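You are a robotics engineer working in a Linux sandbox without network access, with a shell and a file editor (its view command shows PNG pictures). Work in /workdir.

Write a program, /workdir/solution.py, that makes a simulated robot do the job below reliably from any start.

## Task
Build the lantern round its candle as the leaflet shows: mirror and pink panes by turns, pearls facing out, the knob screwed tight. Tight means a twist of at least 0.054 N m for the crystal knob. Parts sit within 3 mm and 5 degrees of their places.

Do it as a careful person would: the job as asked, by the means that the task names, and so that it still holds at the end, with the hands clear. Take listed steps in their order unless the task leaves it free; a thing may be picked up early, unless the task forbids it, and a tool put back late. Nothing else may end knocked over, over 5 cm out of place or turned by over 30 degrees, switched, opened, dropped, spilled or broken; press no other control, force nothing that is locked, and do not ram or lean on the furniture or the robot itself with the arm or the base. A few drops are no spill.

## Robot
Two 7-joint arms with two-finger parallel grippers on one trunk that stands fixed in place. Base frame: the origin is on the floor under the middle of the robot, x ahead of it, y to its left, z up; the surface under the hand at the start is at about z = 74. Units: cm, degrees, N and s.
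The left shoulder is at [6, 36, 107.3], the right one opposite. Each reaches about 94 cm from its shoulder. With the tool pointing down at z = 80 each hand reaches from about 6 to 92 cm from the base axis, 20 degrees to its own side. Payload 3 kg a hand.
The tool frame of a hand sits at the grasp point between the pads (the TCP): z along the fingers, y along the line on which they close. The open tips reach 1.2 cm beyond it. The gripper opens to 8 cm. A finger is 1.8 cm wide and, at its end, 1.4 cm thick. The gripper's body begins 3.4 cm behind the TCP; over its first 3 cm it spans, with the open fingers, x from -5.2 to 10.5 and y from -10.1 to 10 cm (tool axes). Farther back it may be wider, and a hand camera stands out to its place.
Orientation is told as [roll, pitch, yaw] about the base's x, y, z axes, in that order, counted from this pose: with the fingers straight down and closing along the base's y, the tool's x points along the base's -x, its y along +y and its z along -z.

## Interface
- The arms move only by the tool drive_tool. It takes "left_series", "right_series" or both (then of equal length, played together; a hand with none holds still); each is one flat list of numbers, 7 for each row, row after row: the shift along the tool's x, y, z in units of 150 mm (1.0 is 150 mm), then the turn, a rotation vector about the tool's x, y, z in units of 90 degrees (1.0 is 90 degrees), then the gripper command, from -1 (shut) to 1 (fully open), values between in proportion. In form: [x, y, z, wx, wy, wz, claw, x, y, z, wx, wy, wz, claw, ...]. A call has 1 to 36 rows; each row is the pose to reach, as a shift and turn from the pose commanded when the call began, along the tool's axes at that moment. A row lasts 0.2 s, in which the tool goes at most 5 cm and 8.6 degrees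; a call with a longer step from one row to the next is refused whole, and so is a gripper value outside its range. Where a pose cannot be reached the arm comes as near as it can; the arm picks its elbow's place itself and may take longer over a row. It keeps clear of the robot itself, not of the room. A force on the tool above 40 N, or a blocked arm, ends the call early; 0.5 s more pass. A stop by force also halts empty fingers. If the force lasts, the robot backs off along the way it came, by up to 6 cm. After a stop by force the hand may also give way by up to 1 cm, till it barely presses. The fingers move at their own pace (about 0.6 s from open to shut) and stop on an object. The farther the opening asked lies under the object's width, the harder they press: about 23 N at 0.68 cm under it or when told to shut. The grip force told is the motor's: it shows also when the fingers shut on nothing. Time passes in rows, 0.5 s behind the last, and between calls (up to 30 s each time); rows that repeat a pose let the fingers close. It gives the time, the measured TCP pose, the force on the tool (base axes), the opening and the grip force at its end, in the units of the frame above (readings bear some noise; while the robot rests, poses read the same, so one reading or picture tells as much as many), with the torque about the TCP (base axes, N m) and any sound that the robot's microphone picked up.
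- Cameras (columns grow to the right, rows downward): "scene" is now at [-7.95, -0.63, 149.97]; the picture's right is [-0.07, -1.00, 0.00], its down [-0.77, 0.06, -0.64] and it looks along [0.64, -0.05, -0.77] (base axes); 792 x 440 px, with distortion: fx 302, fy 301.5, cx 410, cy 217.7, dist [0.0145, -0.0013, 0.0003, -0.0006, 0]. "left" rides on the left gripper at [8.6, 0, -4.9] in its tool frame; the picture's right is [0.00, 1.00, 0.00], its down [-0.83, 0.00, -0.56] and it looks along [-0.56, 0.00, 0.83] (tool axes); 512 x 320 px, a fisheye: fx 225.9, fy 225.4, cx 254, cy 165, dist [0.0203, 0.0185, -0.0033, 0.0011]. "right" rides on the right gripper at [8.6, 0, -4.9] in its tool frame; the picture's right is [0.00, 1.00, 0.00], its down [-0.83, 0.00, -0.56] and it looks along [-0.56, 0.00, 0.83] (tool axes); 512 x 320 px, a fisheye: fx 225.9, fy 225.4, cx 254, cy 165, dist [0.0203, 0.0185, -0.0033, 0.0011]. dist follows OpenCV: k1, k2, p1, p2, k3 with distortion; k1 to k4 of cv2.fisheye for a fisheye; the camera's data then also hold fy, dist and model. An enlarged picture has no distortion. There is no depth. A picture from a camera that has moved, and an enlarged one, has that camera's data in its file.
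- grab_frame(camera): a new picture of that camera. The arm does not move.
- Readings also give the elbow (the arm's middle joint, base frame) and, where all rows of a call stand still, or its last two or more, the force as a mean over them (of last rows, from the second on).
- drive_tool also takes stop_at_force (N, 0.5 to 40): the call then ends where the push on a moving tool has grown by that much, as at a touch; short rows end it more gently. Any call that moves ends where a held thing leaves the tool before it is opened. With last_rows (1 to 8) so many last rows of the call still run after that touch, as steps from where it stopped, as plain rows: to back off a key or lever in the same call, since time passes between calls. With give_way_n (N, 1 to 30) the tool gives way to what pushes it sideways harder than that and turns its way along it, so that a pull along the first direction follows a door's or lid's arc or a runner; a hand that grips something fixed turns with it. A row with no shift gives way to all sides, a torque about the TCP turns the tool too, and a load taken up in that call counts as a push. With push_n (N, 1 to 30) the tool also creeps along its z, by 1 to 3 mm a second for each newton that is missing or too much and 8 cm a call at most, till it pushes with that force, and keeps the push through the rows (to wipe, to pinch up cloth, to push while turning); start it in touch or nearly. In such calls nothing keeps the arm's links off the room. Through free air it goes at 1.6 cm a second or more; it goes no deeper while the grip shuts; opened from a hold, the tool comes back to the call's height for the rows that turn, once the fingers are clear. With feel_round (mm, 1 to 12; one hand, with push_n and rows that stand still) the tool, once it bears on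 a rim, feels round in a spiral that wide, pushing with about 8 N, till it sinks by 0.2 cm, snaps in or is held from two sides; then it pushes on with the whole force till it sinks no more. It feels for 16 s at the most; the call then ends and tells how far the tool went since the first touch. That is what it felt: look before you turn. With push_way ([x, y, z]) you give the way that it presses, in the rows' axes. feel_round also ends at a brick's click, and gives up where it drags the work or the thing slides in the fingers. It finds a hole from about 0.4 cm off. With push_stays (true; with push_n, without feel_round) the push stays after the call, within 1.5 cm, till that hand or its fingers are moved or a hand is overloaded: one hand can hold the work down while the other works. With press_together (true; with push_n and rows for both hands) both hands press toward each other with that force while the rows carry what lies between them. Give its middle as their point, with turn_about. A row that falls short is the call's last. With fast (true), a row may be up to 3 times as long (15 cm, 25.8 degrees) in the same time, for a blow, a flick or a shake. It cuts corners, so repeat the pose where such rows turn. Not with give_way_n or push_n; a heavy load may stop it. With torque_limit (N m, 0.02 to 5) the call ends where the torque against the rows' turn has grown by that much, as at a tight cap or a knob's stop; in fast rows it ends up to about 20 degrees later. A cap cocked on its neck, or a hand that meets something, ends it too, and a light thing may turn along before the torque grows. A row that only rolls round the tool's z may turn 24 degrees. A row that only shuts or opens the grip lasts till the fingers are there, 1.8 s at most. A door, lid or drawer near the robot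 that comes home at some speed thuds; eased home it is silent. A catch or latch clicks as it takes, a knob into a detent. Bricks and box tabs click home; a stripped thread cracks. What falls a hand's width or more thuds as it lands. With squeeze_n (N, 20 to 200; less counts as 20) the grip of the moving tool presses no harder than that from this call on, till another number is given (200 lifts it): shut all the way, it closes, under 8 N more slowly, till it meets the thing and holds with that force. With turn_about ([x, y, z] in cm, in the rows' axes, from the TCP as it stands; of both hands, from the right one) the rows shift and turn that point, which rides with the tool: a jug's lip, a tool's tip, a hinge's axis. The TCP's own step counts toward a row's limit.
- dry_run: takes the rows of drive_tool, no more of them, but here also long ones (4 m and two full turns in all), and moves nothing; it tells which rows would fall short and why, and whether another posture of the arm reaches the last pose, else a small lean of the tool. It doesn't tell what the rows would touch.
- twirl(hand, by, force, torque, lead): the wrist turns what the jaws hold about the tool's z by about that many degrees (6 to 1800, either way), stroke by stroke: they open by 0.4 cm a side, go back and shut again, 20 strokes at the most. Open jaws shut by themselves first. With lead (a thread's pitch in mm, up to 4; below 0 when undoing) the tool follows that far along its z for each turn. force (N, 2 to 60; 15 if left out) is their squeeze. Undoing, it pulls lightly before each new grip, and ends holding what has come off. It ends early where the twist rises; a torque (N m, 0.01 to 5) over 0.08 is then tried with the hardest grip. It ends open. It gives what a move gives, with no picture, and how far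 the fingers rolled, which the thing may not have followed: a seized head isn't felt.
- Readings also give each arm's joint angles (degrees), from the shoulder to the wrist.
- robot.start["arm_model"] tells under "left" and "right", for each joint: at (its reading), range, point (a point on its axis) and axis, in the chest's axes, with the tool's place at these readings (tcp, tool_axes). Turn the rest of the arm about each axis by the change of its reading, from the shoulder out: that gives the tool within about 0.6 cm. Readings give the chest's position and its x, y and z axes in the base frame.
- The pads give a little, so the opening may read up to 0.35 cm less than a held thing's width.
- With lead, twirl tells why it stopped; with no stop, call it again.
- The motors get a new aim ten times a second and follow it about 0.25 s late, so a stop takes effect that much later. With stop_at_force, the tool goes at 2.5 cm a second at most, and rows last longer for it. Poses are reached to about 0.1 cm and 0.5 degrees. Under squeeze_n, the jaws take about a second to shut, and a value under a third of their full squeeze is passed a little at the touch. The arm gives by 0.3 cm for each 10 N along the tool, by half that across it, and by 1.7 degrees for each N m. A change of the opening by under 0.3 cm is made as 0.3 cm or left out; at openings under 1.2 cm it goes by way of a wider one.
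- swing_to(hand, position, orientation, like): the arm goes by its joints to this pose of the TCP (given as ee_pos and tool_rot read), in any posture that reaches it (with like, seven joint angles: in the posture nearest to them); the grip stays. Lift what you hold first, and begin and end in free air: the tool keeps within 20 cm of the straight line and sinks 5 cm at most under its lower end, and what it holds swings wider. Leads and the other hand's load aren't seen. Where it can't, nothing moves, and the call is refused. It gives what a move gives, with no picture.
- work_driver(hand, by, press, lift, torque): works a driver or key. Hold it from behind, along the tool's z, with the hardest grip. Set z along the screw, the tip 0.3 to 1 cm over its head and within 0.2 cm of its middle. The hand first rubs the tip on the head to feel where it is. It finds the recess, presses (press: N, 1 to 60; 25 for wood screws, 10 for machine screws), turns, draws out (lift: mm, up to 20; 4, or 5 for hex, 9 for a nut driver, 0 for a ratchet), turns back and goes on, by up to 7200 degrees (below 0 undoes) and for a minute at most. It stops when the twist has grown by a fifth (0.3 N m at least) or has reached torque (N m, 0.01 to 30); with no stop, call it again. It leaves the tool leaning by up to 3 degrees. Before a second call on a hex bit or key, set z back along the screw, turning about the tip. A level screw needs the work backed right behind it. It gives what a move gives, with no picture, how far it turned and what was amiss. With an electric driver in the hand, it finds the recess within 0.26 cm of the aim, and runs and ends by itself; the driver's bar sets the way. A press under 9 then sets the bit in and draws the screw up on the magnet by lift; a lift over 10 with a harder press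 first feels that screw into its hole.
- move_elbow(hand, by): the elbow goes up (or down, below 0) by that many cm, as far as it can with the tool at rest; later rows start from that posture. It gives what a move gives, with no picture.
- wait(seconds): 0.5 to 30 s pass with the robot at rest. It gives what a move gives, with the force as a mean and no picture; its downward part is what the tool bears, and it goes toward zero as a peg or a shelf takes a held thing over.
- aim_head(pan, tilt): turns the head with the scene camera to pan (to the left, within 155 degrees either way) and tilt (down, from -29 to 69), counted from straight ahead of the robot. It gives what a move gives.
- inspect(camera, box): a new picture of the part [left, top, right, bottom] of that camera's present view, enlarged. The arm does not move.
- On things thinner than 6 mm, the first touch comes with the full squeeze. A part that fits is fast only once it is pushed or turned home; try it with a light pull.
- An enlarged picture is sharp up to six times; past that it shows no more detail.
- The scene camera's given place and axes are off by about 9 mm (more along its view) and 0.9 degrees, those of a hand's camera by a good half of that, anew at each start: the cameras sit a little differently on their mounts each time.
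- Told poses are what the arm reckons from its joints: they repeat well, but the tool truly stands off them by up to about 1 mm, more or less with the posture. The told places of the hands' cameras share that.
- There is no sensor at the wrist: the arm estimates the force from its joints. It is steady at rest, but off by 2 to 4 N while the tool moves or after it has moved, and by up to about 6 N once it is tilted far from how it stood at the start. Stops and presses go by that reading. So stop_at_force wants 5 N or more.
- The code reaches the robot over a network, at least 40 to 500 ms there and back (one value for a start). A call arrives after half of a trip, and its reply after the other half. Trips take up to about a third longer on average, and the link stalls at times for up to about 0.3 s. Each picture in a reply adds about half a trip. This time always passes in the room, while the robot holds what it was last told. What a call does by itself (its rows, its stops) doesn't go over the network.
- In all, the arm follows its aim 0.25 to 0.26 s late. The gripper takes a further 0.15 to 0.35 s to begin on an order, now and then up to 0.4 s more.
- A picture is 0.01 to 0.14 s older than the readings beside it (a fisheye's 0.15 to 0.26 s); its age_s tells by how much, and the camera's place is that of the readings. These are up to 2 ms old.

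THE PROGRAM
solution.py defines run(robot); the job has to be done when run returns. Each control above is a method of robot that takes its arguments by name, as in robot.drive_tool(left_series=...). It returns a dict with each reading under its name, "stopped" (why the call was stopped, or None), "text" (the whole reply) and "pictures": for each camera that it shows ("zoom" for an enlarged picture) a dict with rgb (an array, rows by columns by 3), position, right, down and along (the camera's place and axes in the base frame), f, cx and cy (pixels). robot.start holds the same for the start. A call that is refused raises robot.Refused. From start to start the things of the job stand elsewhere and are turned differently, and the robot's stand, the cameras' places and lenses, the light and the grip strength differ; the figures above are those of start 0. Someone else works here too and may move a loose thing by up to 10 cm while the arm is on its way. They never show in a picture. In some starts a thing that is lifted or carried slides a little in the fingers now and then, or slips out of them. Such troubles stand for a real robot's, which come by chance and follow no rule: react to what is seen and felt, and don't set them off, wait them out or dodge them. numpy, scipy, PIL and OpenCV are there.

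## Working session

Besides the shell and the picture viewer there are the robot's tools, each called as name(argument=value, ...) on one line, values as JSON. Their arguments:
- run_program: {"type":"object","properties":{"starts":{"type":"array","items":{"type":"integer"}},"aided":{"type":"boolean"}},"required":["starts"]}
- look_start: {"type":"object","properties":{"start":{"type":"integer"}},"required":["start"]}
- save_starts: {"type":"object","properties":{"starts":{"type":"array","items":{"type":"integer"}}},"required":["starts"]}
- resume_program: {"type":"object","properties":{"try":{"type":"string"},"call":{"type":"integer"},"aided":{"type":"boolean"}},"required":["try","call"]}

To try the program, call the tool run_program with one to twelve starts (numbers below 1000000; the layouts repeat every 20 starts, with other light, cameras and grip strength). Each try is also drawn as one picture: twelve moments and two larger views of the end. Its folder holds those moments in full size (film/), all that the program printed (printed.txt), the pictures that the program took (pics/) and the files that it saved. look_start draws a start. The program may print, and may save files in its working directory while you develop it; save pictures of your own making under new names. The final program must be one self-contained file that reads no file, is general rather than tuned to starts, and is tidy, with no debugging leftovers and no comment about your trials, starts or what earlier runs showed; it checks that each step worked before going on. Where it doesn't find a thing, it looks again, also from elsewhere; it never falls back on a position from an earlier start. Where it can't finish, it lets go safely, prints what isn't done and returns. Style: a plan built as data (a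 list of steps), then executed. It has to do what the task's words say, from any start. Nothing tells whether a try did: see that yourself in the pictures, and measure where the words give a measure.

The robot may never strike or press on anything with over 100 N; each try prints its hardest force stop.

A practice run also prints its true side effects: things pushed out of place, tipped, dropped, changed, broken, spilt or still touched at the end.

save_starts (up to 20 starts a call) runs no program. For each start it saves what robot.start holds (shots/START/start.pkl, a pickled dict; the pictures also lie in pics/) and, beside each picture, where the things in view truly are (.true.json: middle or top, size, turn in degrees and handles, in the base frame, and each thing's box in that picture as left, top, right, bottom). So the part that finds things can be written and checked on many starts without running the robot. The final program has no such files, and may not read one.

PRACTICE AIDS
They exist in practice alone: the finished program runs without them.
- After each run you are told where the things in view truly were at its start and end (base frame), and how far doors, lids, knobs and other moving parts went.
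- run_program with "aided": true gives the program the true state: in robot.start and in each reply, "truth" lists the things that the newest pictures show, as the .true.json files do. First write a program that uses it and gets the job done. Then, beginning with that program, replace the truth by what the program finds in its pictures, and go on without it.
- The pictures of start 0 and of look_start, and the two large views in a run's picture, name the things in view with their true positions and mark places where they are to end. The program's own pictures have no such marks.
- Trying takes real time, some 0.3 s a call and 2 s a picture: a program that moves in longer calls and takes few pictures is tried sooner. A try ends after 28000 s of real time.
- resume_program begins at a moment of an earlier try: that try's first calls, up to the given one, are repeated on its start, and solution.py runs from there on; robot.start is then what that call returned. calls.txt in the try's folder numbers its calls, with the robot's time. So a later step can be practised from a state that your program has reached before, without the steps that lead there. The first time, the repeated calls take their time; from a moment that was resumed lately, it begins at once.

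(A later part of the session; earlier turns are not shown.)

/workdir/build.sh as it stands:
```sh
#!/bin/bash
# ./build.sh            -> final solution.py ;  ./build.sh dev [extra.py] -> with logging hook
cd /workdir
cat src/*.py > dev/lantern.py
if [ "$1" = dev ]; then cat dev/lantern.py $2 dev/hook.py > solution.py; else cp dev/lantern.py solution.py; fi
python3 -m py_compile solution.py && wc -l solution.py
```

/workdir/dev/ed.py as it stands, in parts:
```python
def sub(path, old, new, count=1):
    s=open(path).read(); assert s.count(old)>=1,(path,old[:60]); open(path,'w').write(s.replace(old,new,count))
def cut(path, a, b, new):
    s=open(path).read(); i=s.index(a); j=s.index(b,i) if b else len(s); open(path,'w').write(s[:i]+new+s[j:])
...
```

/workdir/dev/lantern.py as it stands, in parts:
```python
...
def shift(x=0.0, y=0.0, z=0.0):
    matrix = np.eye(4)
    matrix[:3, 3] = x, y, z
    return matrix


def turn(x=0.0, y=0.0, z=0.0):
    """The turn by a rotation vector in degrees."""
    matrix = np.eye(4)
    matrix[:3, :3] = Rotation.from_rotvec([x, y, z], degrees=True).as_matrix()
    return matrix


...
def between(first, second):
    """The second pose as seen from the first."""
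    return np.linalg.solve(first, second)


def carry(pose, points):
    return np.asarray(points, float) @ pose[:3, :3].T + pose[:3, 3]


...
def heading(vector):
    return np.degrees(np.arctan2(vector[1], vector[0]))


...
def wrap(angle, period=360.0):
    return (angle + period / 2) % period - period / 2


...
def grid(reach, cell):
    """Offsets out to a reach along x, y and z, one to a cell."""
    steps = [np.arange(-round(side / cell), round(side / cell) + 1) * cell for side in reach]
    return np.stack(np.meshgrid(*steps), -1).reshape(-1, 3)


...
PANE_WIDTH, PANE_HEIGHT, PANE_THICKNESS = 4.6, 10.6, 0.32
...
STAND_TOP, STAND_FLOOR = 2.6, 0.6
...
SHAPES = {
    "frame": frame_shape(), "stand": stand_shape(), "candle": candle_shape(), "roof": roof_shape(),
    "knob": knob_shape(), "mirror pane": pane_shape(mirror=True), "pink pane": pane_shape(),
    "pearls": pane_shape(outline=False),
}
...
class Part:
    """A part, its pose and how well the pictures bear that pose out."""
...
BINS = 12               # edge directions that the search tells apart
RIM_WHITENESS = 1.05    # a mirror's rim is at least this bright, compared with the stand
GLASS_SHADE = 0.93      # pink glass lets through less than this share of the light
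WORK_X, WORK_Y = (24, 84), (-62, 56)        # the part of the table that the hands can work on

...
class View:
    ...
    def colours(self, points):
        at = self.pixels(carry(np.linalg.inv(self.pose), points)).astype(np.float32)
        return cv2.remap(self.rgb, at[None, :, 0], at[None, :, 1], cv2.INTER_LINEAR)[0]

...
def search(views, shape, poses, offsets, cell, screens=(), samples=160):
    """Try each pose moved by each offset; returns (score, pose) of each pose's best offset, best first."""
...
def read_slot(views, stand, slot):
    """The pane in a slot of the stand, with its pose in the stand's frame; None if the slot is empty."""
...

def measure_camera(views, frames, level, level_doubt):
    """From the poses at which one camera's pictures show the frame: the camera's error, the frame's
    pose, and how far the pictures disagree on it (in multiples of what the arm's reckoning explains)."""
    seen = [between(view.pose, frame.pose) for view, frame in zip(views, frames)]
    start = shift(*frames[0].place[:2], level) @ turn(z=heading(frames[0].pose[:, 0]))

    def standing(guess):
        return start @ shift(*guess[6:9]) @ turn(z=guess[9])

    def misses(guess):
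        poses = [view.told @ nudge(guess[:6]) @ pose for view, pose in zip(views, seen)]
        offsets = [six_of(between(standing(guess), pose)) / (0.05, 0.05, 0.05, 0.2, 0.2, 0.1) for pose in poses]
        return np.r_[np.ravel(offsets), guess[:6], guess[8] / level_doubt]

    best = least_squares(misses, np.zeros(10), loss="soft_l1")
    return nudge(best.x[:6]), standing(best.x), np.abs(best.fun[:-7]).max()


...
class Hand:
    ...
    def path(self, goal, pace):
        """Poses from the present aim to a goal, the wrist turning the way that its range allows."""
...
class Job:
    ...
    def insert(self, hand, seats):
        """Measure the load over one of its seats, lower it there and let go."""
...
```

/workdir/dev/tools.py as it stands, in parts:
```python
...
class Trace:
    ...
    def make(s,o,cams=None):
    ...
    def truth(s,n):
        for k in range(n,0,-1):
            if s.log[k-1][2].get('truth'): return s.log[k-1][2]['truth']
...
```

```bash
cd /workdir && sed -n 1,290p src/5_job.py
```

```text
# ------------------------------------------------------------------ the job

CRUISE = 24.0           # height over the table at which the fingers cross it
SIGHT = 35.0            # from a hand's camera to what it looks for
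AROUND = 13.0           # how far round a place one look searches
KNOB_SEAT = shift(z=BOSS_TOP + KNOB_FOOT)       # on the roof, screwed down
THREAD, THREAD_PITCH = 0.6, 0.1                 # how far the knob screws down, in all and in one turn
TIGHT = 0.054           # N m
# Wrist turns (from the middle of its range, toward straight ahead) and pitches for measuring a camera.
CAMERA_POSES = [(90, -20), (45, 0), (0, -20), (0, 18), (-80, 10)]
# The share of its edges that has to show before a thing counts as seen.
ENOUGH = {"frame": 0.55, "stand": 0.62, "candle": 0.58, "roof": 0.58, "knob": 0.55, "mirror pane": 0.55,
          "pink pane": 0.45}


@dataclass(frozen=True)
class Handling:
    """How one kind of part is taken and put in."""
    grips: list         # tool poses in the part's own frame
    period: int         # it looks the same after a turn by this much
    width: float        # between the pads
    gap: float          # the opening with which the fingers come down round it
    sway: tuple         # how far it may hang off its grip, along and about its own axes
    slide: float        # how far it can slide down and still be held
    hover: float        # height over its seat at which it is measured
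    seated: float       # it is safe to let go when it stops no higher than this over its seat


PANE = Handling([tool_at((0, 0, 3.7), yaw, pitch) for yaw, pitch in product((0, 180), (0, 14, -14))],
                360, 0.3, 2.5, (0.3, 0.1, 0.3, 1, 3, 1), 2.8, 13.5, 2.2)
HANDLING = {
    "candle": Handling([tool_at((0, 0, 6.05), 0)], 15, 4.45, 6.5, (0.3, 0.15, 0.3, 1, 3, 0), 2.2, 13.0, 0.25),
    "mirror pane": PANE, "pink pane": PANE,
    "roof": Handling([tool_at((0, 0, 3.55), 0)], 60, 2.8, 5.0, (0.4, 0.15, 0.3, 2, 6, 2), 1.2, 9.0, 0.3),
    "knob": Handling([tool_at((0, 0, 0.1), 0)], 15, 2.7, 4.6, (0.3, 0.15, 0.3, 4, 4, 0), 0.8, 2.2, 0.2),
}
# A lying knob is gripped high to be moved, and aslant to be stood up; both in a level frame at its ball.
HIGH_GRIPS = [tool_at((0, 0, 0.75), yaw) for yaw in (0, 180)]
SLANT_GRIP = tool_at((0, 0, 0), 180, -22) @ shift(z=-0.45)
STOOD_LEAN = 6.0        # the knob is let go leaning this much, so that the palm stays off the table


class Job:
    def __init__(self, robot):
        self.link = Link(robot)
        self.hands = [Hand(self.link, side) for side in ("left", "right")]
        self.level = TABLE
        self.things = {}        # kind -> the part on the table, as a hand's camera last saw it
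        self.leads = {}         # kind -> the place to look first for a part that is not among them
        self.clearing = None    # the place that the candle has left free
        self.fitter = None      # the hand that has lowered a part which is not yet known to sit
        self.setbacks = 0       # how often the present step has failed

    # ---- keeping track

    @property
    def frame(self):
        return self.things["frame"]

    @property
    def cruise(self):
        return self.level + CRUISE

    @property
    def variation(self):
        """A turn of the usual viewpoints, so that each new try looks from elsewhere."""
        return (0, 14, -14)[self.setbacks % 3]

    def other(self, hand):
        return self.hands[hand is self.hands[0]]

    def loaded(self):
        return next((hand for hand in self.hands if hand.load), None)

    def hand_for(self, place):
        """The hand on that side of the lantern."""
        return self.hands[int(place[1] < (self.frame.place[1] if "frame" in self.things else 0))]

    def others(self, kind):
        return [part for part in self.things.values() if part.kind != kind]

    def forget(self, kind):
        if kind in self.things:
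            self.leads[kind] = self.things.pop(kind).place

    def effort(self, hand, tool, near):
        """What speaks against a tool pose: the arm stretched, the wrist far turned, the hand near some parts."""
        strain = hand.strain(tool)
        stretch = max(hand.stretch(tool), hand.stretch(lifted(tool, self.cruise)))
        allowed = WRIST_RANGE - 6 + min(10, -stretch / 2)       # a bent arm can help by swinging its elbow
        room = min(part.room(carry(tool, HAND_HULL)) for part in near)
        return (100 * max(0, stretch + 3) ** 2 + strain ** 2 / 100 + 30 * max(0, strain - allowed) ** 2
                + 6 * max(0, 8 - room) ** 2 + 5000 * (room < 0.2 or stretch > -0.3))

    # ---- looking

    def park(self, hand):
        if not hand.load:
            hand.gap = FULL_OPENING
        hand.travel(tool_at((42, hand.sign * 50, self.level + 34), 0), self.cruise, leeway=5)

    def make_room(self, hand, place, within=34):
        if span(place_of(self.other(hand).tool), place) < within:
            self.park(self.other(hand))

    def look(self, hand, points):
        return hand.look(points, [solid for each in self.hands for solid in each.solids()])

    def look_from(self, hand, part, turned, pitch=0.0, distance=SIGHT, margin=2.0):
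        """A picture of a part from above, with the wrist turned so far from the middle of its range."""
        target = part.hull().mean(0)
        self.make_room(hand, target)
        yaw = hand.easy_yaw(target) + hand.sign * turned
        hand.gap = FULL_OPENING
        hand.travel(hand.viewpoint(target, distance, yaw, pitch), self.cruise - 1, rest=1, leeway=5)
        return self.look(hand, part.hull(margin))

    def sightings(self, kinds):
        """For each kind, the places where the head's camera sees its like, the best first."""
        for hand in self.hands:
            self.park(hand)
        self.link.call("aim_head", pan=-3, tilt=50)
        picture = self.link.call("grab_frame", camera="scene")["pictures"]["scene"]
        camera, found = Camera("scene", picture), {kind: [] for kind in kinds}
        for y in np.linspace(*WORK_Y, 7)[1::2]:
            tile = list(product(WORK_X, (y - 32, y + 32), (self.level, self.level + 12)))
            reply = self.link.call("inspect", camera="scene", box=camera.box(camera_pose(picture), tile))
            view, middle = View(reply["pictures"]["zoom"], camera), np.array([np.mean(WORK_X), y, self.level])
            for kind in kinds:
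                found[kind] += scan(view, kind, middle, (30, 21), solids_of(self.others(kind)))
        return {kind: [place_of(pose) for pose in likeliest(found[kind])] for kind in kinds}

    def places_to_look(self, kind):
        """Where a thing was last seen, then where the head sees its like, then all over the table."""
        yield self.things[kind].place if kind in self.things else self.leads[kind]
        yield from self.sightings([kind])[kind]
        yield from product((38, 62), range(-44, 45, 22))

    def examine(self, hand, kind, place):
        """Look round a place; returns the thing if closer pictures bear it out."""
        screens, middle = solids_of(self.others(kind)), np.array([*place[:2], self.level])
        wide = self.look_from(hand, Part(kind, shift(*middle) @ SHAPES[kind].rests[0]), 70, margin=AROUND)
        for pose in likeliest(scan(wide, kind, middle, AROUND, screens), 2):
            guess = Part(kind, pose)
            if all(span(guess.place, part.place) > 0.7 * part.shape.radius for part in self.others(kind)):
                turns = [70] if hand.camera.doubt else [70, -20]
                views = [self.look_from(hand, guess, turned + self.variation) for turned in turns]
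                part = identify(views, kind, (*guess.place[:2], self.level), screens)
                if part.share >= ENOUGH[kind]:
                    return part
        return None

    def find(self, kind, hand=None):
        for place in self.places_to_look(kind):
            free = self.other(self.loaded()) if self.loaded() else self.hand_for(place)
            part = self.examine(hand or free, kind, place)
            if part:
                self.things[kind] = part
                return part
        raise Trouble(f"the {kind} is nowhere to be seen")

    def number_sides(self, yaw, riders=()):
        """Turn the frame's own axes by whole sides, till x points as near to a heading as can be."""
        sides = round(wrap(yaw - heading(self.frame.pose[:, 0])) / 60)
        self.things["frame"] = replace(self.frame, pose=self.frame.pose @ turn(z=60 * sides), riders=riders)

    def watch(self, hand, seat):
        """Put a hand beside the lantern, where its camera sees the face of a part on that seat."""
        face = (self.frame.pose @ seat)[:3, 1] * (span(place_of(seat), 0) > 1)
        yaw = max(-hand.sign * np.arange(45, 106, 15),
                  key=lambda yaw: abs(face @ toward(yaw)) - 0.005 * abs(abs(yaw) - 75))
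        pose = hand.viewpoint(self.frame.place + 12 * Z, 41, yaw + self.variation, -26, 34)
        if apart(pose, hand.tool)[0] > 1.5:
            hand.gap = FULL_OPENING
            hand.travel(pose, self.cruise, rest=1, leeway=5)

    def measure(self, hand, base, part):
        """Fit a part and what it goes on to pictures from both hands."""
        under = base.hull(1) if base.kind == "frame" else carry(base.pose, drum(6, 0, 5))
        lower = np.minimum(part.hull(0.5), (np.inf, np.inf, hand.tool[2, 3] - 1))
        views = [self.look(hand, under), self.look(hand, lower), self.look(self.other(hand), np.r_[under, part.hull(1)])]
        if hand.load:
            part = replace(part, pose=hand.tool @ hand.load.pose)
        elif part.kind == "roof":       # once it is on, it hides most of the frame
            return base, home_in(views[:-1], part)
        return fit_pair(views, base.loosened(0.8, (0.1, 0 if base.kind == "frame" else 2, 5)), part)

    # ---- taking and putting

    def choose(self, parts, grips, goals):
        """The easiest hand, part and grip for taking one of some parts to one of some poses.

        The part comes back turned, by its symmetry, to suit the grip.
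        """
        about = [replace(part, riders=()) for thing in self.things.values() for part in (thing, *thing.cargo())]

        def cost(hand, part, grip):
            near = [other for other in about if apart(other.pose, part.pose)[0] > 1]
            ends = self.effort(hand, part.pose @ grip, near) + min(self.effort(hand, goal @ grip, near) for goal in goals)
            lean, crossed = 180 - tilt_of(part.pose @ grip), hand is not self.hand_for(part.place)
            return ends + 15 * lean + 400 * crossed - 5 * span(part.place, self.other(hand).shoulder)

        turned = [replace(part, pose=part.pose @ turn(z=yaw)) for part in parts
                  for yaw in range(0, 360, HANDLING[part.kind].period if tilt_of(part.pose) < 45 else 360)]
        return min(product(self.hands, turned, grips), key=lambda option: cost(*option))

    def take(self, parts, goals, grips=None, guide=None):
        """Grip one of some like parts and lift it; returns the hand.

        The guide is the thing on the table by which the last correction is made: the part or its stand.
        """
        way = HANDLING[parts[0].kind]
        hand, part, grip = self.choose(parts, grips or way.grips, goals)
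        guide = guide or part
        tool = between(guide.pose, part.pose @ grip)
        self.make_room(hand, part.place)
        hand.travel(lifted(part.pose @ grip, self.cruise), self.cruise, leeway=2)
        hand.gap = way.gap
        self.forget(guide.kind)
        for _ in range(3):
            hand.move(shift(z=4.5) @ guide.pose @ tool, rest=1)
            slack = (0, guide.shape.slack[1] / 4, guide.shape.slack[2])
            seen = home_in([self.look(hand, guide.hull(2))], guide.loosened(1.5, slack),
                           solids_of(self.others(guide.kind)))
            if seen.share < ENOUGH[guide.kind]:
                raise Trouble(f"the {guide.kind} is no longer where it was")
            moved, guide = apart(guide.pose @ tool, seen.pose @ tool)[0], seen
            if moved < 0.4:
                break
        hand.move(shift(z=3.5) @ guide.pose @ tool, pace=1)
        if hand.feel(guide.pose @ tool, 0.3) > 0.5:
            raise Trouble(f"the fingers met something over the {part.kind}")
        hand.fingers(0)
        hand.source = hand.tool
        hand.load = Part(part.kind, between(hand.source, guide.pose @ tool @ np.linalg.inv(grip)))
        self.check_grip(hand)
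        hand.move(shift(z=3) @ hand.aim, pace=1.5)
        self.check_grip(hand)
        if guide.riders:
            left = [rider for rider in guide.riders if span(place_of(rider.pose), place_of(tool)) > 1]
            self.things[guide.kind] = replace(guide, riders=tuple(left))
        return hand

    @staticmethod
    def check_grip(hand):
        width = HANDLING[hand.load.kind].width
        if not max(0.1, width - 0.35) < hand.opening < width + 0.3:
            kind, hand.load = hand.load.kind, None
            raise Trouble(f"the {kind} is not held as it should be")

    @staticmethod
    def release(hand):
        """Open a little and draw the fingers off."""
        hand.fingers(hand.opening + 1.3)
        hand.load = None
        hand.move(hand.aim @ shift(z=-3.5), pace=1.5)

    def put_down(self, hand, tool):
        """Set the load down on the table with the tool at about this pose."""
        clear = min(span(place_of(pose), self.frame.place) for pose in (hand.tool, tool)) > 21
        low = clear and hand.load.kind == "knob"
        hand.travel(shift(z=3) @ tool, tool[2, 3] + 5 if low else self.cruise)
        hand.feel(shift(z=-0.3) @ tool, 0.5, pace=0.3)
        self.release(hand)

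    def base_for(self, kind):
        return next(part for part in self.frame.cargo() if part.kind == "roof") if kind == "knob" else self.frame

    def measure_load(self, hand, base):
        way, load = HANDLING[hand.load.kind], hand.load
        hand.load = replace(load, pose=load.pose @ shift(z=-way.slide / 2))
        doubt = np.add(way.sway, (0, 0, way.slide / 2, 0, 0, 0))
        try:
            base, held = self.measure(hand, base, replace(hand.load.carried(hand.tool), doubt=doubt))
        finally:
            hand.load = load
        if base.kind == "frame":
            self.things["frame"] = base
        if base.share < ENOUGH[base.kind]:
            raise Trouble(f"the {base.kind} is no longer where it was")
        if held.share < ENOUGH[held.kind]:
            raise Trouble(f"the {held.kind} does not hang in the fingers as it should")
        return base, held

    def insert(self, hand, seats):
        """Measure the load over one of its seats, lower it there and let go."""
        kind, way, gripped = hand.load.kind, HANDLING[hand.load.kind], np.linalg.inv(hand.load.pose)
        base = self.base_for(kind)
        deepest = min((self.frame.pose @ seat @ gripped for seat in seats), key=hand.strain)
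        seat = between(base.pose, deepest @ hand.load.pose)
```

```bash
cd /workdir && sed -n 291,560p src/5_job.py
```

```text
        self.make_room(hand, base.place, within=21)
        hand.travel(shift(z=way.hover) @ deepest, self.cruise, rest=1)
        self.check_grip(hand)
        self.watch(self.other(hand), seats[0])
        for _ in range(4):
            self.check_grip(hand)
            base, held = self.measure_load(hand, base)
            goal = base.pose @ seat @ between(held.pose, hand.tool)
            over = lifted(goal, hand.tool[2, 3])
            off, lean = apart(over, hand.tool)
            hand.move(over, pace=1, rest=1)
            if off < 0.35 and lean < 2:
                break
        else:
            raise Trouble(f"the {kind} does not keep still over its place")
        self.fitter = hand
        beyond = max(0, goal[2, 3] - deepest[2, 3]) + 0.4
        high = hand.feel(shift(z=-beyond) @ goal, beyond + 0.2, pace=0.3 if kind == "knob" else 0.5) - beyond
        self.check_grip(hand)
        if high > way.seated:
            raise Trouble(f"the {kind} stuck {high:.1f} cm over its place")
        self.release(hand)

    def sits(self, kind, seat):
        """Whether the cameras show a part on its seat."""
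        hand, pose = self.fitter, self.frame.pose @ seat
        hand.move(lifted(hand.aim, max(pose[2, 3] + SHAPES[kind].high + 7, self.cruise - 2)), rest=1)
        self.watch(self.other(hand), seat)
        base, tilt = self.base_for(kind), 0 if kind == "knob" else 2
        seen, part = self.measure(hand, base, Part(kind, pose, (0.3, 0.3, 0.8, tilt, tilt, 0)))
        off, lean = apart(between(seen.pose, part.pose), between(base.pose, pose))
        return part.share >= ENOUGH[kind] and off < 0.3 and lean < 5

    def build_in(self, kind, seats, fetch):
        """Fetch a part, put it on one of its seats (in the frame's own frame) and see that it sits."""
        last = self.frame
        if last.share < ENOUGH["frame"]:
            self.find("frame")
            self.number_sides(heading(last.pose[:, 0]), last.riders)
        if self.loaded() or not (self.fitter and self.sits(kind, seats[0])):
            self.fitter = None
            self.insert(self.loaded() or fetch([self.frame.pose @ seat for seat in seats]), seats)
            if not self.sits(kind, seats[0]):
                raise Trouble(f"the {kind} does not show in its place")
        self.things["frame"] = replace(self.frame, riders=(*self.frame.riders, Part(kind, seats[0])))
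        self.fitter = None

    # ---- the steps

    def survey(self):
        for kind, places in self.sightings(("frame", "stand", "candle", "roof")).items():
            self.leads[kind] = places[0]

    def calibrate(self, side):
        hand = next(hand for hand in self.hands if hand.side == side)
        frame, views, frames = self.find("frame", hand), [], []
        for turned, pitch in CAMERA_POSES:
            view = self.look_from(hand, frame, turned + self.variation, pitch, distance=29, margin=3)
            seen = home_in([view], frame.loosened(0.5, (0.5, 2, 3)))
            if seen.share >= ENOUGH["frame"]:
                views, frames = views + [view], frames + [seen]
        if len(views) < 4:
            raise Trouble("too few pictures show the frame")
        level_doubt = 0.3 if self.other(hand).camera.doubt else 0.02
        error, pose, discord = measure_camera(views, frames, self.level, level_doubt)
        if discord > 4:
            raise Trouble("the pictures of the frame disagree")
        hand.camera.error, hand.camera.doubt, self.level = error, 0, pose[2, 3]
        self.things["frame"] = replace(frame, pose=pose)
        self.number_sides(heading(frame.place - self.hand_for(self.leads["stand"]).shoulder) - 30)

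    def fit_candle(self):
        def fetch(goals):
            candle = self.find("candle")
            if self.clearing is None:
                self.clearing = self.leads["knob"] = candle.place
            return self.take([candle], goals)
        self.build_in("candle", [shift(z=FLOOR) @ turn(z=yaw) for yaw in range(0, 360, 60)], fetch)

    def read_stand(self):
        """Find the stand and tell for each slot what pane is in it, and which way its pearls face."""
        stand = self.find("stand")
        self.forget("stand")
        hand = self.hand_for(stand.place)
        along = wrap(heading(stand.pose[:, 0]) - hand.easy_yaw(stand.place), 180) * hand.sign
        turns = np.clip(along + np.array([75, 0, -75]) + self.variation, -145, 145)
        views = [self.look_from(hand, stand, turned, -8, distance=34) for turned in turns]
        stand = home_in(views, stand.loosened(0.4))
        if stand.share < ENOUGH["stand"]:
            raise Trouble("the stand is no longer where it was")
        panes = [read_slot(views, stand, slot) for slot in STAND_SLOTS]
        self.things["stand"] = replace(stand, riders=tuple(pane for pane in panes if pane))

    def fit_pane(self, kind, side):
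        def panes():
            return [pane for pane in self.things["stand"].cargo() if pane.kind == kind] if "stand" in self.things else []

        def fetch(goals):
            if not panes():
                self.read_stand()
            if not panes():
                raise Trouble(f"no {kind} is left in the stand")
            return self.take(panes(), goals, guide=self.things["stand"])

        seat = turn(z=30 + 60 * side) @ shift(GROOVE, 0, FLOOR + PANE_HEIGHT / 2) @ turn(z=90)
        self.build_in(kind, [seat], fetch)

    def fit_roof(self):
        seats = [shift(z=ROOF_LEVEL) @ turn(z=yaw) for yaw in range(0, 360, 60)]
        self.build_in("roof", seats, lambda goals: self.take([self.find("roof")], goals))

    def upright_knob(self):
        """Find the knob; a lying one is laid ready on the clearing and stood up there."""
        hand, lying = self.hand_for(self.clearing), turn(y=KNOB_LEAN)
        standing = turn(y=STOOD_LEAN - KNOB_LEAN) @ SLANT_GRIP

        def stood(yaw):
            return shift(*self.clearing + (KNOB_FOOT + 0.05) * Z) @ turn(z=yaw) @ standing

        ball, near = self.clearing + 1.3 * Z, self.others("knob")
        best = min(range(0, 360, 10), key=lambda yaw: self.effort(hand, stood(yaw), near)
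                   + self.effort(hand, shift(*ball) @ turn(z=yaw) @ SLANT_GRIP, near))
        ready = shift(*ball) @ turn(z=best) @ lying
        for _ in range(5):
            knob = self.find("knob")
            if tilt_of(knob.pose) < 45:
                return knob
            off, turned = apart(knob.pose, ready)
            if off < 2 and turned < 30:
                hand = self.take([knob], [knob.pose], [between(lying, SLANT_GRIP)])
                self.put_down(hand, stood(heading(knob.pose[:, 2])))
            else:
                hand = self.take([knob], [ready], [between(lying, grip) for grip in HIGH_GRIPS])
                self.put_down(hand, ready @ np.linalg.inv(hand.load.pose))
            self.leads["knob"] = self.clearing
        raise Trouble("the knob does not stay upright")

    def fit_knob(self):
        seats = [shift(z=ROOF_LEVEL + THREAD) @ KNOB_SEAT @ turn(z=yaw) for yaw in range(0, 360, 30)]
        self.build_in("knob", seats, lambda goals: self.take([self.upright_knob()], goals))

    def knob_height(self, hand):
        """Measure from above the knob on its stud; returns the roof and how far the knob is from its seat."""
        roof = self.base_for("knob")
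        place = carry(roof.pose, place_of(KNOB_SEAT))
        hand.travel(tool_at(place + 4.5 * Z, hand.easy_yaw(place)), self.cruise - 1.5, rest=1)
        self.watch(self.other(hand), KNOB_SEAT)
        halfway = Part("knob", roof.pose @ KNOB_SEAT @ shift(z=THREAD / 2), (0.2, 0.2, 0.7, 0, 0, 0))
        roof, knob = self.measure(hand, roof, halfway)
        if roof.share < ENOUGH["roof"] or knob.share < ENOUGH["knob"]:
            raise Trouble("the knob does not show on its stud")
        return roof, between(roof.pose @ KNOB_SEAT, knob.pose)[2, 3]

    def tighten(self):
        hand = min(self.hands, key=lambda hand: span(place_of(hand.tool), self.frame.place))
        hand.gap, stopped = HANDLING["knob"].gap, False
        for _ in range(8):
            roof, height = self.knob_height(hand)
            tool = placed(hand.aim, carry(roof.pose @ KNOB_SEAT, (0, 0, height + 0.1)))
            if hand.feel(tool, 0.3) > 0.5:
                raise Trouble("the fingers met something over the knob")
            if stopped and height < 0.2 and self.resists(hand):
                return
            reply = self.link.call("twirl", hand=hand.side, by=1200, force=15, torque=1.3 * TIGHT,
                                   lead=10 * THREAD_PITCH)
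            hand.aim, stopped = hand.tool, bool(reply["stopped"])
            hand.fingers(HANDLING["knob"].gap)
        raise Trouble("the knob does not come tight")

    @staticmethod
    def resists(hand):
        """Try the knob with a slow turn; whether it stands more than the twist that counts as tight."""
        hand.fingers(0)
        held = hand.opening > HANDLING["knob"].width - 0.5
        reply = hand.drive([hand.aim @ turn(z=angle) for angle in np.arange(0.5, 12, 0.5)], torque_limit=1.6 * TIGHT)
        hand.fingers(HANDLING["knob"].gap)
        return held and "torque" in (reply["stopped"] or "")

    def clear(self):
        for hand in self.hands:
            self.park(hand)

    # ---- when a step fails

    def recover(self):
        """Get both hands up into free air; one without a sound grip opens first."""
        for hand in self.hands:
            hand.aim = hand.tool
            try:
                if hand.load:
                    self.check_grip(hand)
            except Trouble as trouble:
                print(f"  {trouble}")
            try:
                if not hand.load and hand.gap == 0:
                    hand.fingers(hand.opening + 1.4)
                if hand.aim[2, 3] < self.cruise - 3:
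                    hand.move(lifted(hand.aim, self.cruise), pace=2, leeway=5)
            except Trouble as trouble:
                print(f"  {trouble}")

    def give_up(self):
        """Put back what is held and take the hands away."""
        try:
            if self.loaded():
                self.put_down(self.loaded(), self.loaded().source)
            self.clear()
        except Trouble as trouble:
            print(f"  {trouble}")


@dataclass(frozen=True)
class Step:
    text: str
    action: object
    arguments: tuple = ()
    tries: int = 5


PLAN = [
    Step("look the table over", Job.survey),
    Step("measure how the right camera sits", Job.calibrate, ("right",), 3),
    Step("measure how the left camera sits", Job.calibrate, ("left",), 3),
    Step("stand the candle in the ring", Job.fit_candle),
    # Side 0 is the farthest from the arm by the stand. The far sides come first, while there is a choice of panes.
    *(Step(f"slide a mirror pane into side {side}", Job.fit_pane, ("mirror pane", side)) for side in (1, 5, 3)),
    *(Step(f"slide a pink pane into side {side}", Job.fit_pane, ("pink pane", side)) for side in (0, 2, 4)),
    Step("put the roof on", Job.fit_roof),
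    Step("set the knob on the stud", Job.fit_knob),
    Step("screw the knob tight", Job.tighten, (), 3),
    Step("take the hands away", Job.clear),
]


def perform(job, step):
    """Try a step till it has worked; returns whether it has."""
    for job.setbacks in range(step.tries):
        try:
            step.action(job, *step.arguments)
            return True
        except Trouble as trouble:
            print(f"  {step.text}: {trouble}")
            job.recover()
    return False


def run(robot):
    job = Job(robot)
    for index, step in enumerate(PLAN):
        if not perform(job, step):
            job.give_up()
            print("Not done: " + "; ".join(step.text for step in PLAN[index:]))
            return
        print(f"Done: {step.text}")
```

```bash
cd /workdir && cat dev/tools.py dev/trace.py dev/hook.py dev/replay.py dev/summary.py dev/track.py dev/ed.py dev/cheat.py; ls runs | tail -30; df -h /workdir | tail -1
```

```text
import sys,pickle,glob,time; sys.path.insert(0,'/workdir/dev')
import numpy as np, cv2
from lantern import *
from mont import mont
np.set_printoptions(precision=2,suppress=True,linewidth=170)
def load(run):
    d=glob.glob(f'/workdir/runs/{run}*')[0]
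    start,log=pickle.load(open(d+'/log.pkl','rb'))
    for n,kw,r in log:
        for p in r['pictures'].values(): p['rgb']=cv2.imdecode(p['rgb'],1)
    return start,log
def overlay(view,items,s=1.0,text=''):
    im=cv2.resize(view.rgb[...,::-1],None,fx=s,fy=s,interpolation=cv2.INTER_CUBIC if s>=1 else cv2.INTER_AREA)
    for k,(shape,pose) in enumerate(items):
        for a in view.pixels(view.outline(shape,pose)[1]):
            if np.abs(a).max()<5000: cv2.circle(im,(int(((a[0]+.5)*s-.5)*16),int(((a[1]+.5)*s-.5)*16)),13,[(0,0,255),(0,255,0),(255,0,0),(255,0,255)][k%4],-1,cv2.LINE_AA,4)
    cv2.putText(im,text,(3,13),0,.45,(0,255,255),1)
    return im
def tpose(truth,name):
    o=[o for o in truth if name in o['name']][0]; return o

class Trace:
    def __init__(s,run):
        s.dir=glob.glob(f'/workdir/runs/{run}*')[0]
        s.start,s.log=pickle.load(open(s.dir+'/log.pkl','rb')); s.items=pickle.load(open(s.dir+'/trace.pkl','rb'))
    def pic(s,n):
        p=dict(s.log[n-1][2]['pictures']['zoom']); p['rgb']=cv2.imdecode(p['rgb'],1); return p
    def make(s,o,cams=None):
        cams={} if cams is None else cams
        if isinstance(o,dict) and o.get('t')=='View':
            if o['name'] not in cams:
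                c=cams[o['name']]=Camera(o['name'],s.start['pictures'][o['name']]); c.error=o['error'].copy(); c.doubt=o['doubt']
            v=View(s.pic(o['n']),cams[o['name']],o['screens']); v.n=o['n']; return v
        if isinstance(o,dict) and o.get('t')=='Camera':
            c=cams[o['name']]=Camera(o['name'],s.start['pictures'][o['name']]); c.error=o['error'].copy(); return c
        if isinstance(o,dict) and o.get('t')=='Part': return Part(o['kind'],o['pose'].copy(),o['doubt'],s.make(o['riders']),o['share'],o['count'])
        if isinstance(o,(list,tuple)): return type(o)(s.make(x,cams) for x in o)
        return o
    def calls(s,name): return [n for f,n,a,r in s.items if f==name]
    def get(s,name,n):
        f,n,a,r=[i for i in s.items if i[0]==name and i[1]==n][0]; return s.make(a),s.make(r)
    def truth(s,n):
        for k in range(n,0,-1):
            if s.log[k-1][2].get('truth'): return s.log[k-1][2]['truth']
_src=open('/workdir/dev/trace.py').read(); exec(_src[_src.index('_NAMES ='):_src.index('def _say')])
def say(p,truth):
    e=_err(p,truth); return f'{p.kind} {p.share:.2f}/{p.count}'+(f' err {e[0][0]:.2f} {e[0][1]:.2f} {e[0][2]:.2f} yaw {e[1]:.1f} tilt {e[2]:.1f}/{e[3]}' if e else '')
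err=_err


# ================= development trace
_TRACE, _DEPTH = [], [0]
def _plain(o):
    if isinstance(o, View): return dict(t='View', n=o.n, error=o.camera.error.copy(), doubt=o.camera.doubt, name=o.camera.name, screens=o.screens)
    if isinstance(o, Part): return dict(t='Part', kind=o.kind, pose=o.pose.copy(), doubt=o.doubt, riders=_plain(o.riders), share=o.share, count=o.count)
    if isinstance(o, Camera): return dict(t='Camera', name=o.name, error=o.error.copy())
    if isinstance(o, (list, tuple)): return type(o)(_plain(x) for x in o)
    return o
_vi = View.__init__
def _view_init(self, *a, **k):
    _vi(self, *a, **k); self.n = PROXY.n
View.__init__ = _view_init
_NAMES = {'frame': 'lantern frame', 'stand': 'pane stand', 'candle': 'pillar candle', 'roof': 'lantern roof', 'knob': 'crystal knob', 'mirror pane': 'mirror pane', 'pink pane': 'pink pane'}
_MID = {'frame': (0, 0, 5), 'stand': (0, 0, 1.3), 'candle': (0, 0, 4.35), 'roof': (0, 0, 1.05), 'knob': (0, 0, -0.49), 'mirror pane': (0, -0.19, 0), 'pink pane': (0, -0.19, 0)}
def _err(p, truth):
    c = [o for o in truth or () if o['name'] == _NAMES[p.kind]]
    if not c: return None
    m = carry(p.pose, _MID[p.kind]); o = min(c, key=lambda o: np.linalg.norm(m - o['centre']))
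    yaw = heading(p.pose[:, 0]) - o['yaw']
    if p.kind == 'knob': yaw = heading(p.pose[:, 2]) - o['yaw'] - 180 if o['tilt'] > 45 else 0
    yaw = 0 if p.kind == 'candle' else wrap(yaw, {'frame': 60, 'roof': 60, 'stand': 180}.get(p.kind, 360))
    return m - o['centre'], yaw, tilt_of(p.pose), o['tilt']
def _say(p):
    if p is None: return 'None'
    s = f'{p.kind} {p.share:.2f}/{p.count}'
    e = _err(p, PROXY.truth)
    return s + (f' err {e[0][0]:.2f} {e[0][1]:.2f} {e[0][2]:.2f} yaw {e[1]:.1f} tilt {e[2]:.1f}/{e[3]}' if e else f' at {p.place}')
def _traced(name):
    f = globals()[name]
    def g(*a, **k):
        if _DEPTH[0]: return f(*a, **k)
        args = _plain(a); _DEPTH[0] += 1; t0 = _time.process_time()
        try: r = f(*a, **k)
        finally: _DEPTH[0] -= 1
        _TRACE.append((name, PROXY.n, args, _plain(r)))
        if name == 'scan': text = a[1] + ' ' + ' '.join(f'{s:.2f}@{p[0, 3]:.0f},{p[1, 3]:.0f}' for s, p in sorted(r, key=lambda i: -i[0])[:3])
        elif name == 'read_slot': text = f'{a[2]} ' + (_say(r.carried(a[1].pose)) if r else 'empty')
        elif name == 'measure_camera': text = f'{six_of(r[0])} {_say(Part("frame", r[1]))} discord {r[2]:.1f}'
        else: text = ' | '.join(_say(p) for p in (r if isinstance(r, list) else [r]))
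        print(f'   [{PROXY.n}] {name} {_time.process_time() - t0:.1f}s: {text}')
        return r
    globals()[name] = g
for _n in ('scan', 'identify', 'home_in', 'fit_pair', 'read_slot', 'measure_camera'): _traced(_n)
_feel = Hand.feel
def _feel2(self, goal, enough, **k):
    n = PROXY.n; r = _feel(self, goal, enough, **k)
    print(f'   [{PROXY.n}] feel {self.side} x{PROXY.n - n} short {r:.2f} (enough {enough:.2f}) at {place_of(self.tool)} t {self.link.readings["time_s"]}'); return r
Hand.feel = _feel2


# ================= development hook
import pickle as _pickle, time as _time, traceback as _tb
_run = run
_LOG = []
class _Proxy:
    def __init__(s, r): s._r = r; s.start = r.start; s.Refused = r.Refused; s.n = 0; s.truth = r.start.get('truth')
    def __getattr__(s, name):
        f = getattr(s._r, name)
        def g(**kw):
            s.n += 1
            r = f(**kw)
            q = {k: v for k, v in r.items() if k != 'pictures'}
            q['pictures'] = {c: {k: (cv2.imencode('.png', v)[1] if k == 'rgb' else v) for k, v in p.items()} for c, p in r.get('pictures', {}).items()}
            _LOG.append((name, kw, q))
            if r.get('truth'): s.truth = r['truth']
            if r.get('stopped') and 'as much as was asked' not in r['stopped']: print(f'   [{s.n}] stopped:', r['stopped'])
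            extra = [l for l in r.get('text', '').split('\n') if l and not l.startswith(('time_s', 'left_', 'right_', 'chest', 'head pan', 'left joints allow', 'right joints allow', 'taken')) and 'an f, cx' not in l and 'mean' not in l and l != r.get('stopped')]
            if extra and name != 'dry_run': print(f'   [{s.n}] {name}:', ' | '.join(extra)[:400])
            return r
        return g
PROXY = None
def run(robot):
    global PROXY
    np.set_printoptions(precision=2, suppress=True, linewidth=170)
    PROXY = _Proxy(robot)
    import sys; _out = sys.stdout; sys.stdout = open('out.txt', 'w', buffering=1)
    try:
        _run(PROXY)
    except Exception:
        print(_tb.format_exc())
    finally:
        _pickle.dump((dict(robot.start), _LOG), open('log.pkl', 'wb')); _pickle.dump(globals().get('_TRACE'), open('trace.pkl', 'wb'))
"""Replay stored vision calls with the present code: python3 dev/replay.py RUNPREFIX fn[,fn] [kind]"""
import sys,os; sys.path.insert(0,'/workdir/dev')
from tools import *
import lantern, collections
from multiprocessing import Pool
pre,fns=sys.argv[1].split(','),sys.argv[2].split(','); kinds=sys.argv[3].split(',') if len(sys.argv)>3 else None
def one(d):
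    T=Trace(os.path.basename(d)); out=[]
    for f,n,a,r in T.items:
        if f not in fns: continue
        kind=a[1] if f=='identify' else a[2]['kind'] if f=='fit_pair' else a[1]['kind']
        if kinds and not any(k in kind for k in kinds): continue
        args=T.make(a); tr=T.truth(n)
        if f=='home_in' and kind=='knob' and tilt_of(args[1].pose)>45 and d.split('/')[-1][:3]=='014': args=(args[0],args[1].loosened(1.5,(0,0,12)),args[2])
        res=getattr(lantern,f)(*args)
        if f=='fit_pair':
            ea,ep=(err(p,tr) for p in res)
            if ea is None or ep is None: continue
            e=ep[0]-ea[0]; p=res[1]
        else:
            p=res; ep=err(p,tr)
            if ep is None: continue
            e=ep[0]
        out.append(((f,kind),(p.share,np.hypot(*e[:2]),abs(e[2]),abs(ep[2]-ep[3])),f'{os.path.basename(d).replace("_start","/")}:{n}'))
    return out
with Pool(2) as P: R=sum(P.map(one,sorted(d for p in pre for d in glob.glob(f'/workdir/runs/{p}*') if os.path.exists(d+'/trace.pkl'))),[])
S=collections.defaultdict(list)
for k,v,w in R: S[k].append((v,w))
for k,v in sorted(S.items()):
    A=np.array([r[0] for r in v]); w=lambda i,s:v[int(np.argmax(s*A[:,i]))][1]
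    print(f'{" ".join(k):22s} n{len(v):3d} share {A[:,0].min():.2f} ({w(0,-1)}) xy {np.median(A[:,1]):.2f}/{A[:,1].max():.2f} ({w(1,1)}) z {np.median(A[:,2]):.2f}/{A[:,2].max():.2f} ({w(2,1)}) n>0.6: {(A[:,2]>.6).sum()} tilt {np.median(A[:,3]):.1f}/{A[:,3].max():.1f}')
"""Margins over a set of runs: python3 dev/summary.py 014"""
import sys,re,glob,collections,numpy as np
np.set_printoptions(precision=2,suppress=True,linewidth=170)
S=collections.defaultdict(list)
pat=re.compile(r'([a-z ]+?) (\d\.\d\d)/(\d+) err (\S+) (\S+) (\S+) yaw (\S+) tilt (\S+)/(\S+)')
for pre in sys.argv[1:]:
  for f in sorted(glob.glob(f'/workdir/runs/{pre}*/out.txt')):
    run=f.split('/')[-2].replace('_start','/'); stage='hover'
    for l in open(f):
        if l.startswith('Done'): stage='hover'; fitted=False
        elif not l.startswith('   ['): print(run,l.strip()[:150]); stage='hover'
        m=re.match(r'   \[(\d+)\] (\w+) ',l)
        if not m: continue
        n,fn=m.groups(); P=[(p[0].strip(),*map(float,p[1:])) for p in pat.findall(l.split(': ',1)[-1])]
        if fn=='fit_pair' and len(P)==2:
            a,p=P
            if p[0]=='frame': a,p=p,a
            rel=np.subtract(p[3:6],a[3:6]); S[('pair',p[0],stage)].append((p[1],a[1],np.hypot(*rel[:2]),abs(rel[2]),abs(p[7]-p[8]),f'{run}:{n}'))
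        elif fn=='feel' and 'enough 0.30' not in l and 'enough 0.50' not in l: stage='seat'
        elif fn in('identify','home_in') and P:
            p=P[0]; S[(fn,p[0],'')].append((p[1],p[1],np.hypot(*p[3:5]),abs(p[5]),abs(p[7]-p[8]),f'{run}:{n}'))
for k,v in sorted(S.items()):
    A=np.array([r[:5] for r in v]); w=lambda i,s:v[int(np.argmax(s*A[:,i]))][5]
    print(f'{" ".join(k):26s} n{len(v):3d} share {A[:,0].min():.2f} ({w(0,-1)}) base {A[:,1].min():.2f} xy {np.median(A[:,2]):.2f}/{A[:,2].max():.2f} ({w(2,1)}) z {np.median(A[:,3]):.2f}/{A[:,3].max():.2f} ({w(3,1)}) tilt {np.median(A[:,4]):.1f}/{A[:,4].max():.1f}')
import sys; sys.path.insert(0,'/workdir/dev')
from tools import *
def toolpose(r,s):
    p=shift(*r[s+'_ee_pos']); p[:3,:3]=Rotation.from_euler('xyz',r[s+'_tool_rot'],degrees=True).as_matrix(); return p@FINGERS_DOWN
def track(run):
    st,log=load(run); prev=st['truth']; last=st; held={}
    for i,(n,kw,r) in enumerate(log):
        if 'left_ee_pos' in r: last=r
        tr=r.get('truth')
        if not tr: continue
        tools={s:toolpose(last,s) for s in ('left','right')}
        now={}
        for s,t in tools.items():
            if last[s+'_finger_force']>8 and last[s+'_opening']>0.1:
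                c=[o for o in tr if any(k in o['name'] for k in ('candle','mirror','pink','lantern roof','knob'))]
                exp={'pillar candle':2.1,'mirror pane':4.3,'pink pane':4.3,'lantern roof':2.5,'crystal knob':.6}
                o=min(c,key=lambda o:np.linalg.norm(carry(np.linalg.inv(t),o['centre'])-[0,0,exp[o['name']]]))
                now[s]=(o['name'],carry(np.linalg.inv(t),o['centre']),o['tilt'],o)
                if s in held and held[s][0]==o['name'] and (np.linalg.norm(now[s][1]-held[s][1])>0.22 or (abs(o['tilt']-held[s][2])>2 and 'knob' not in o['name'])):
                    print(f'  [{i+1}] t{last["time_s"]} in hand {o["name"]}: {held[s][1]} tilt {held[s][2]} -> {now[s][1]} tilt {o["tilt"]} z {t[2,3]:.1f}', (r.get('stopped') or '')[:40])
            elif s in held and kw.get(s+'_series',[0]*7)[6]<-.99: print(f'  [{i+1}] t{last["time_s"]} LOST {held[s][0]} z {tools[s][2,3]:.1f}', r.get('stopped'))
        for o in tr:
            if any(o is v[3] for v in now.values()): continue
            c=[p for p in prev if p['name']==o['name']]
            if not c or ('pane' in o['name'] and 'stand' not in o['name'] and len(c)<3): continue
            p=min(c,key=lambda p:np.linalg.norm(np.array(p['centre'])-o['centre']))
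            d=np.array(o['centre'])-p['centre']
            if np.linalg.norm(d)>0.35:
                dist={s:round(float(np.linalg.norm(place_of(t)-p['centre'])),1) for s,t in tools.items()}
                print(f'  [{i+1}] t{last["time_s"]} moved {o["name"]} {d} yaw {p["yaw"]}->{o["yaw"]} tilt {p["tilt"]}->{o["tilt"]} hands {dist}')
        held=now; prev=tr
if __name__=='__main__':
    import os
    for d in sorted(glob.glob(f'/workdir/runs/{sys.argv[1]}*')):
        print(os.path.basename(d)); track(os.path.basename(d))
def sub(path, old, new, count=1):
    s=open(path).read(); assert s.count(old)>=1,(path,old[:60]); open(path,'w').write(s.replace(old,new,count))
def cut(path, a, b, new):
    s=open(path).read(); i=s.index(a); j=s.index(b,i) if b else len(s); open(path,'w').write(s[:i]+new+s[j:])
G,S,V,R,J=['/workdir/src/'+n for n in ('1_geometry.py','2_shapes.py','3_vision.py','4_robot.py','5_job.py')]
_read_slot = read_slot
def read_slot(views, stand, slot):
    _read_slot(views, stand, slot)
    at = carry(stand.pose, (*slot, 5.9))
    for o in PROXY.truth:
        if o['name'] in ('mirror pane', 'pink pane') and np.linalg.norm(o['centre'] - at) < 1.5:
            return Part(o['name'], shift(*slot, 5.9) @ turn(z=0 if abs(wrap(o['yaw'] - heading(stand.pose[:, 0]))) < 90 else 180))
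012_start31
012_start32
013_start33
013_start34
013_start35
013_start36
013_start37
013_start38
013_start39
013_start40
014_start41
014_start42
014_start43
014_start44
014_start45
014_start51
014_start54
014_start56
015_start46
015_start47
015_start48
015_start49
015_start50
015_start52
015_start53
015_start55
015_start57
015_start58
015_start59
015_start60
/dev/vda        252G  4.0G   78G   5% /
```

View /workdir/start0/pics/000_scene.png

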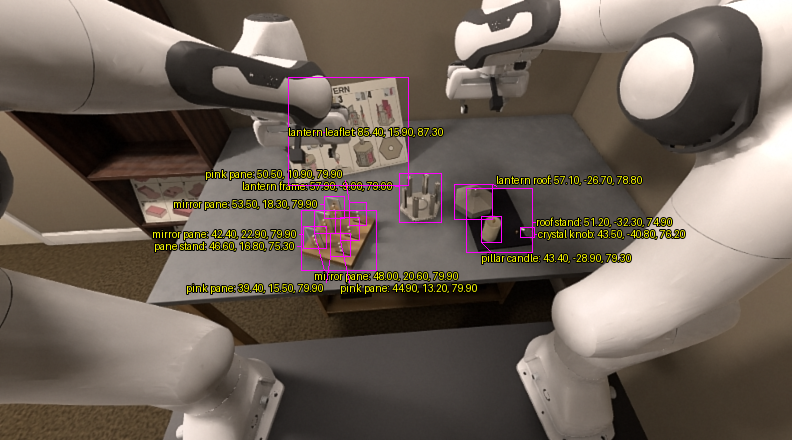

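```bash
cd /workdir && python3 - <<'E'
import sys; sys.path.insert(0,'dev')
from ed import *
cut(V,'def read_slot','def measure_camera','''def read_slot(views, stand, slot):
    """The pane in a slot of the stand, with its pose in the stand's frame; None if the slot is empty."""
    def pearliness(pose):
        view = min(views, key=lambda view: between(stand.pose @ pose, view.pose)[1, 3])
        return search([view], SHAPES["pearls"], [stand.pose @ pose], grid((0.1, 0.1, 0), 0.1), 0.1)[0][0]

    pose = max((shift(*slot, STAND_FLOOR + PANE_HEIGHT / 2) @ turn(z=yaw) for yaw in (0, 180)), key=pearliness)
    rim = carry(stand.pose @ pose, np.linspace(-2, 2, 15)[:, None] * X + PANE_HEIGHT / 2 * Z)
    wood = carry(stand.pose, np.linspace(-8, 8, 17)[:, None] * Y + STAND_TOP * Z)
    whiteness = np.median([view.colours(rim).min(1) / np.median(view.colours(wood).mean(1)) for view in views])
    if whiteness > RIM_WHITENESS:
        return Part("mirror pane", pose)
    return Part("pink pane", pose) if pearliness(pose) > PEARL_EVIDENCE else None


''')
sub(V,'''RIM_WHITENESS = 1.05    # a mirror's rim is at least this bright, compared with the stand
GLASS_SHADE = 0.93      # pink glass lets through less than this share of the light
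''','''RIM_WHITENESS = 1.15    # a mirror's rim is at least this bright, compared with the stand
PEARL_EVIDENCE = 0.16   # the least search score of pearls that are there
''')
E
./build.sh dev dev/trace.py
cat > dev/slots.py <<'E'
import sys,os; sys.path.insert(0,'/workdir/dev')
from tools import *
import lantern
from multiprocessing import Pool
def one(d):
    T=Trace(os.path.basename(d)); out=[]; cache={}
    for f,n,a,r in T.items:
        if f!='read_slot': continue
        if n not in cache: cache[n]=T.make(a)
        views,stand,_=cache[n]; slot=a[2]
        p=lantern.read_slot(views,stand,slot)
        at=carry(stand.pose,(*slot,5.9)); tr=[o for o in T.truth(n) if o['name'] in('mirror pane','pink pane') and np.linalg.norm(o['centre']-at)<1.5]
        sc=[]
        for yaw in (0,180):
            pose=stand.pose@shift(*slot,5.9)@turn(z=yaw); v=min(views,key=lambda v:between(pose,v.pose)[1,3])
            sc.append(search([v],SHAPES['pearls'],[pose],grid((.1,.1,0),.1),.1)[0][0])
        rim=carry(stand.pose@shift(*slot,5.9),np.linspace(-2,2,15)[:,None]*X+5.3*Z); wood=carry(stand.pose,np.linspace(-8,8,17)[:,None]*Y+STAND_TOP*Z)
        w=np.median([v.colours(rim).min(1)/np.median(v.colours(wood).mean(1)) for v in views])
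        ok=(p is None and not tr) or (p and tr and p.kind==tr[0]['name'] and abs(wrap(heading((stand.pose@p.pose)[:,0])-tr[0]['yaw']))<20)
        out.append((tr[0]['name'] if tr else 'empty',max(sc),abs(sc[0]-sc[1]),w,bool(ok),f'{os.path.basename(d)}:{n}:{slot}'))
    return out
with Pool(2) as P: R=sum(P.map(one,sorted(d for p in sys.argv[1].split(',') for d in glob.glob(f'/workdir/runs/{p}*') if os.path.exists(d+'/trace.pkl'))),[])
for k in ('mirror pane','pink pane','empty'):
    r=[x for x in R if x[0]==k]; A=np.array([x[1:4] for x in r])
    if r: print(k,len(r),'min',A.min(0),'max',A.max(0),'bad',[x for x in r if not x[4]])
E
python3 dev/slots.py 015; python3 dev/slots.py 014
```

```text
1469 solution.py
mirror pane 36 min [0.17 0.16 1.34] max [0.45 0.41 1.61] bad []
pink pane 82 min [0.36 0.19 0.36] max [0.57 0.45 0.98] bad []
empty 110 min [0.02 0.   0.1 ] max [0.04 0.03 0.86] bad []
mirror pane 21 min [0.09 0.09 1.25] max [0.37 0.3  1.51] bad []
pink pane 27 min [0.16 0.11 0.61] max [0.58 0.48 0.81] bad [('pink pane', np.float64(0.1598234474658966), np.float64(0.10889733210206032), np.float64(0.76171875), False, '014_start44:116:(-4, 6)')]
empty 30 min [0.08 0.   0.71] max [0.25 0.24 0.87] bad [('empty', np.float64(0.19565878808498383), np.float64(0.1806120090186596), np.float64(0.8101472995090017), False, '014_start44:297:(4, -6)'), ('empty', np.float64(0.22910882532596588), np.float64(0.21448216028511524), np.float64(0.7243243243243244), False, '014_start44:297:(4, 6)'), ('empty', np.float64(0.19223809242248535), np.float64(0.1725857723504305), np.float64(0.806049822064057), False, '014_start44:315:(4, -6)'), ('empty', np.float64(0.22494587302207947), np.float64(0.21192733570933342), np.float64(0.7162629757785467), False, '014_start44:315:(4, 6)'), ('empty',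 np.float64(0.19560407102108002), np.float64(0.17596960067749023), np.float64(0.8109540636042403), False, '014_start44:333:(4, -6)'), ('empty', np.float64(0.21957267820835114), np.float64(0.20535167027264833), np.float64(0.7085427135678392), False, '014_start44:333:(4, 6)'), ('empty', np.float64(0.19582229852676392), np.float64(0.17436102777719498), np.float64(0.8181818181818181), False, '014_start44:351:(4, -6)'), ('empty', np.float64(0.2257624864578247), np.float64(0.2108893245458603), np.float64(0.7145359019264448), False, '014_start44:351:(4, 6)'), ('empty', np.float64(0.19845201075077057), np.float64(0.1777383666485548), np.float64(0.8089285714285714), False, '014_start44:369:(4, -6)'), ('empty', np.float64(0.22125697135925293), np.float64(0.20755204930901527), np.float64(0.7284991568296796), False, '014_start44:369:(4, 6)'), ('empty', np.float64(0.22140778601169586), np.float64(0.20620582904666662), np.float64(0.8641063515509602), False, '014_start45:287:(4, -6)'), ('empty', np.float64(0.2512388825416565), np.float64(0.23676294926553965), np.float64(0.8030075187969925), False, '014_start45:287:(4, 6)')]
```

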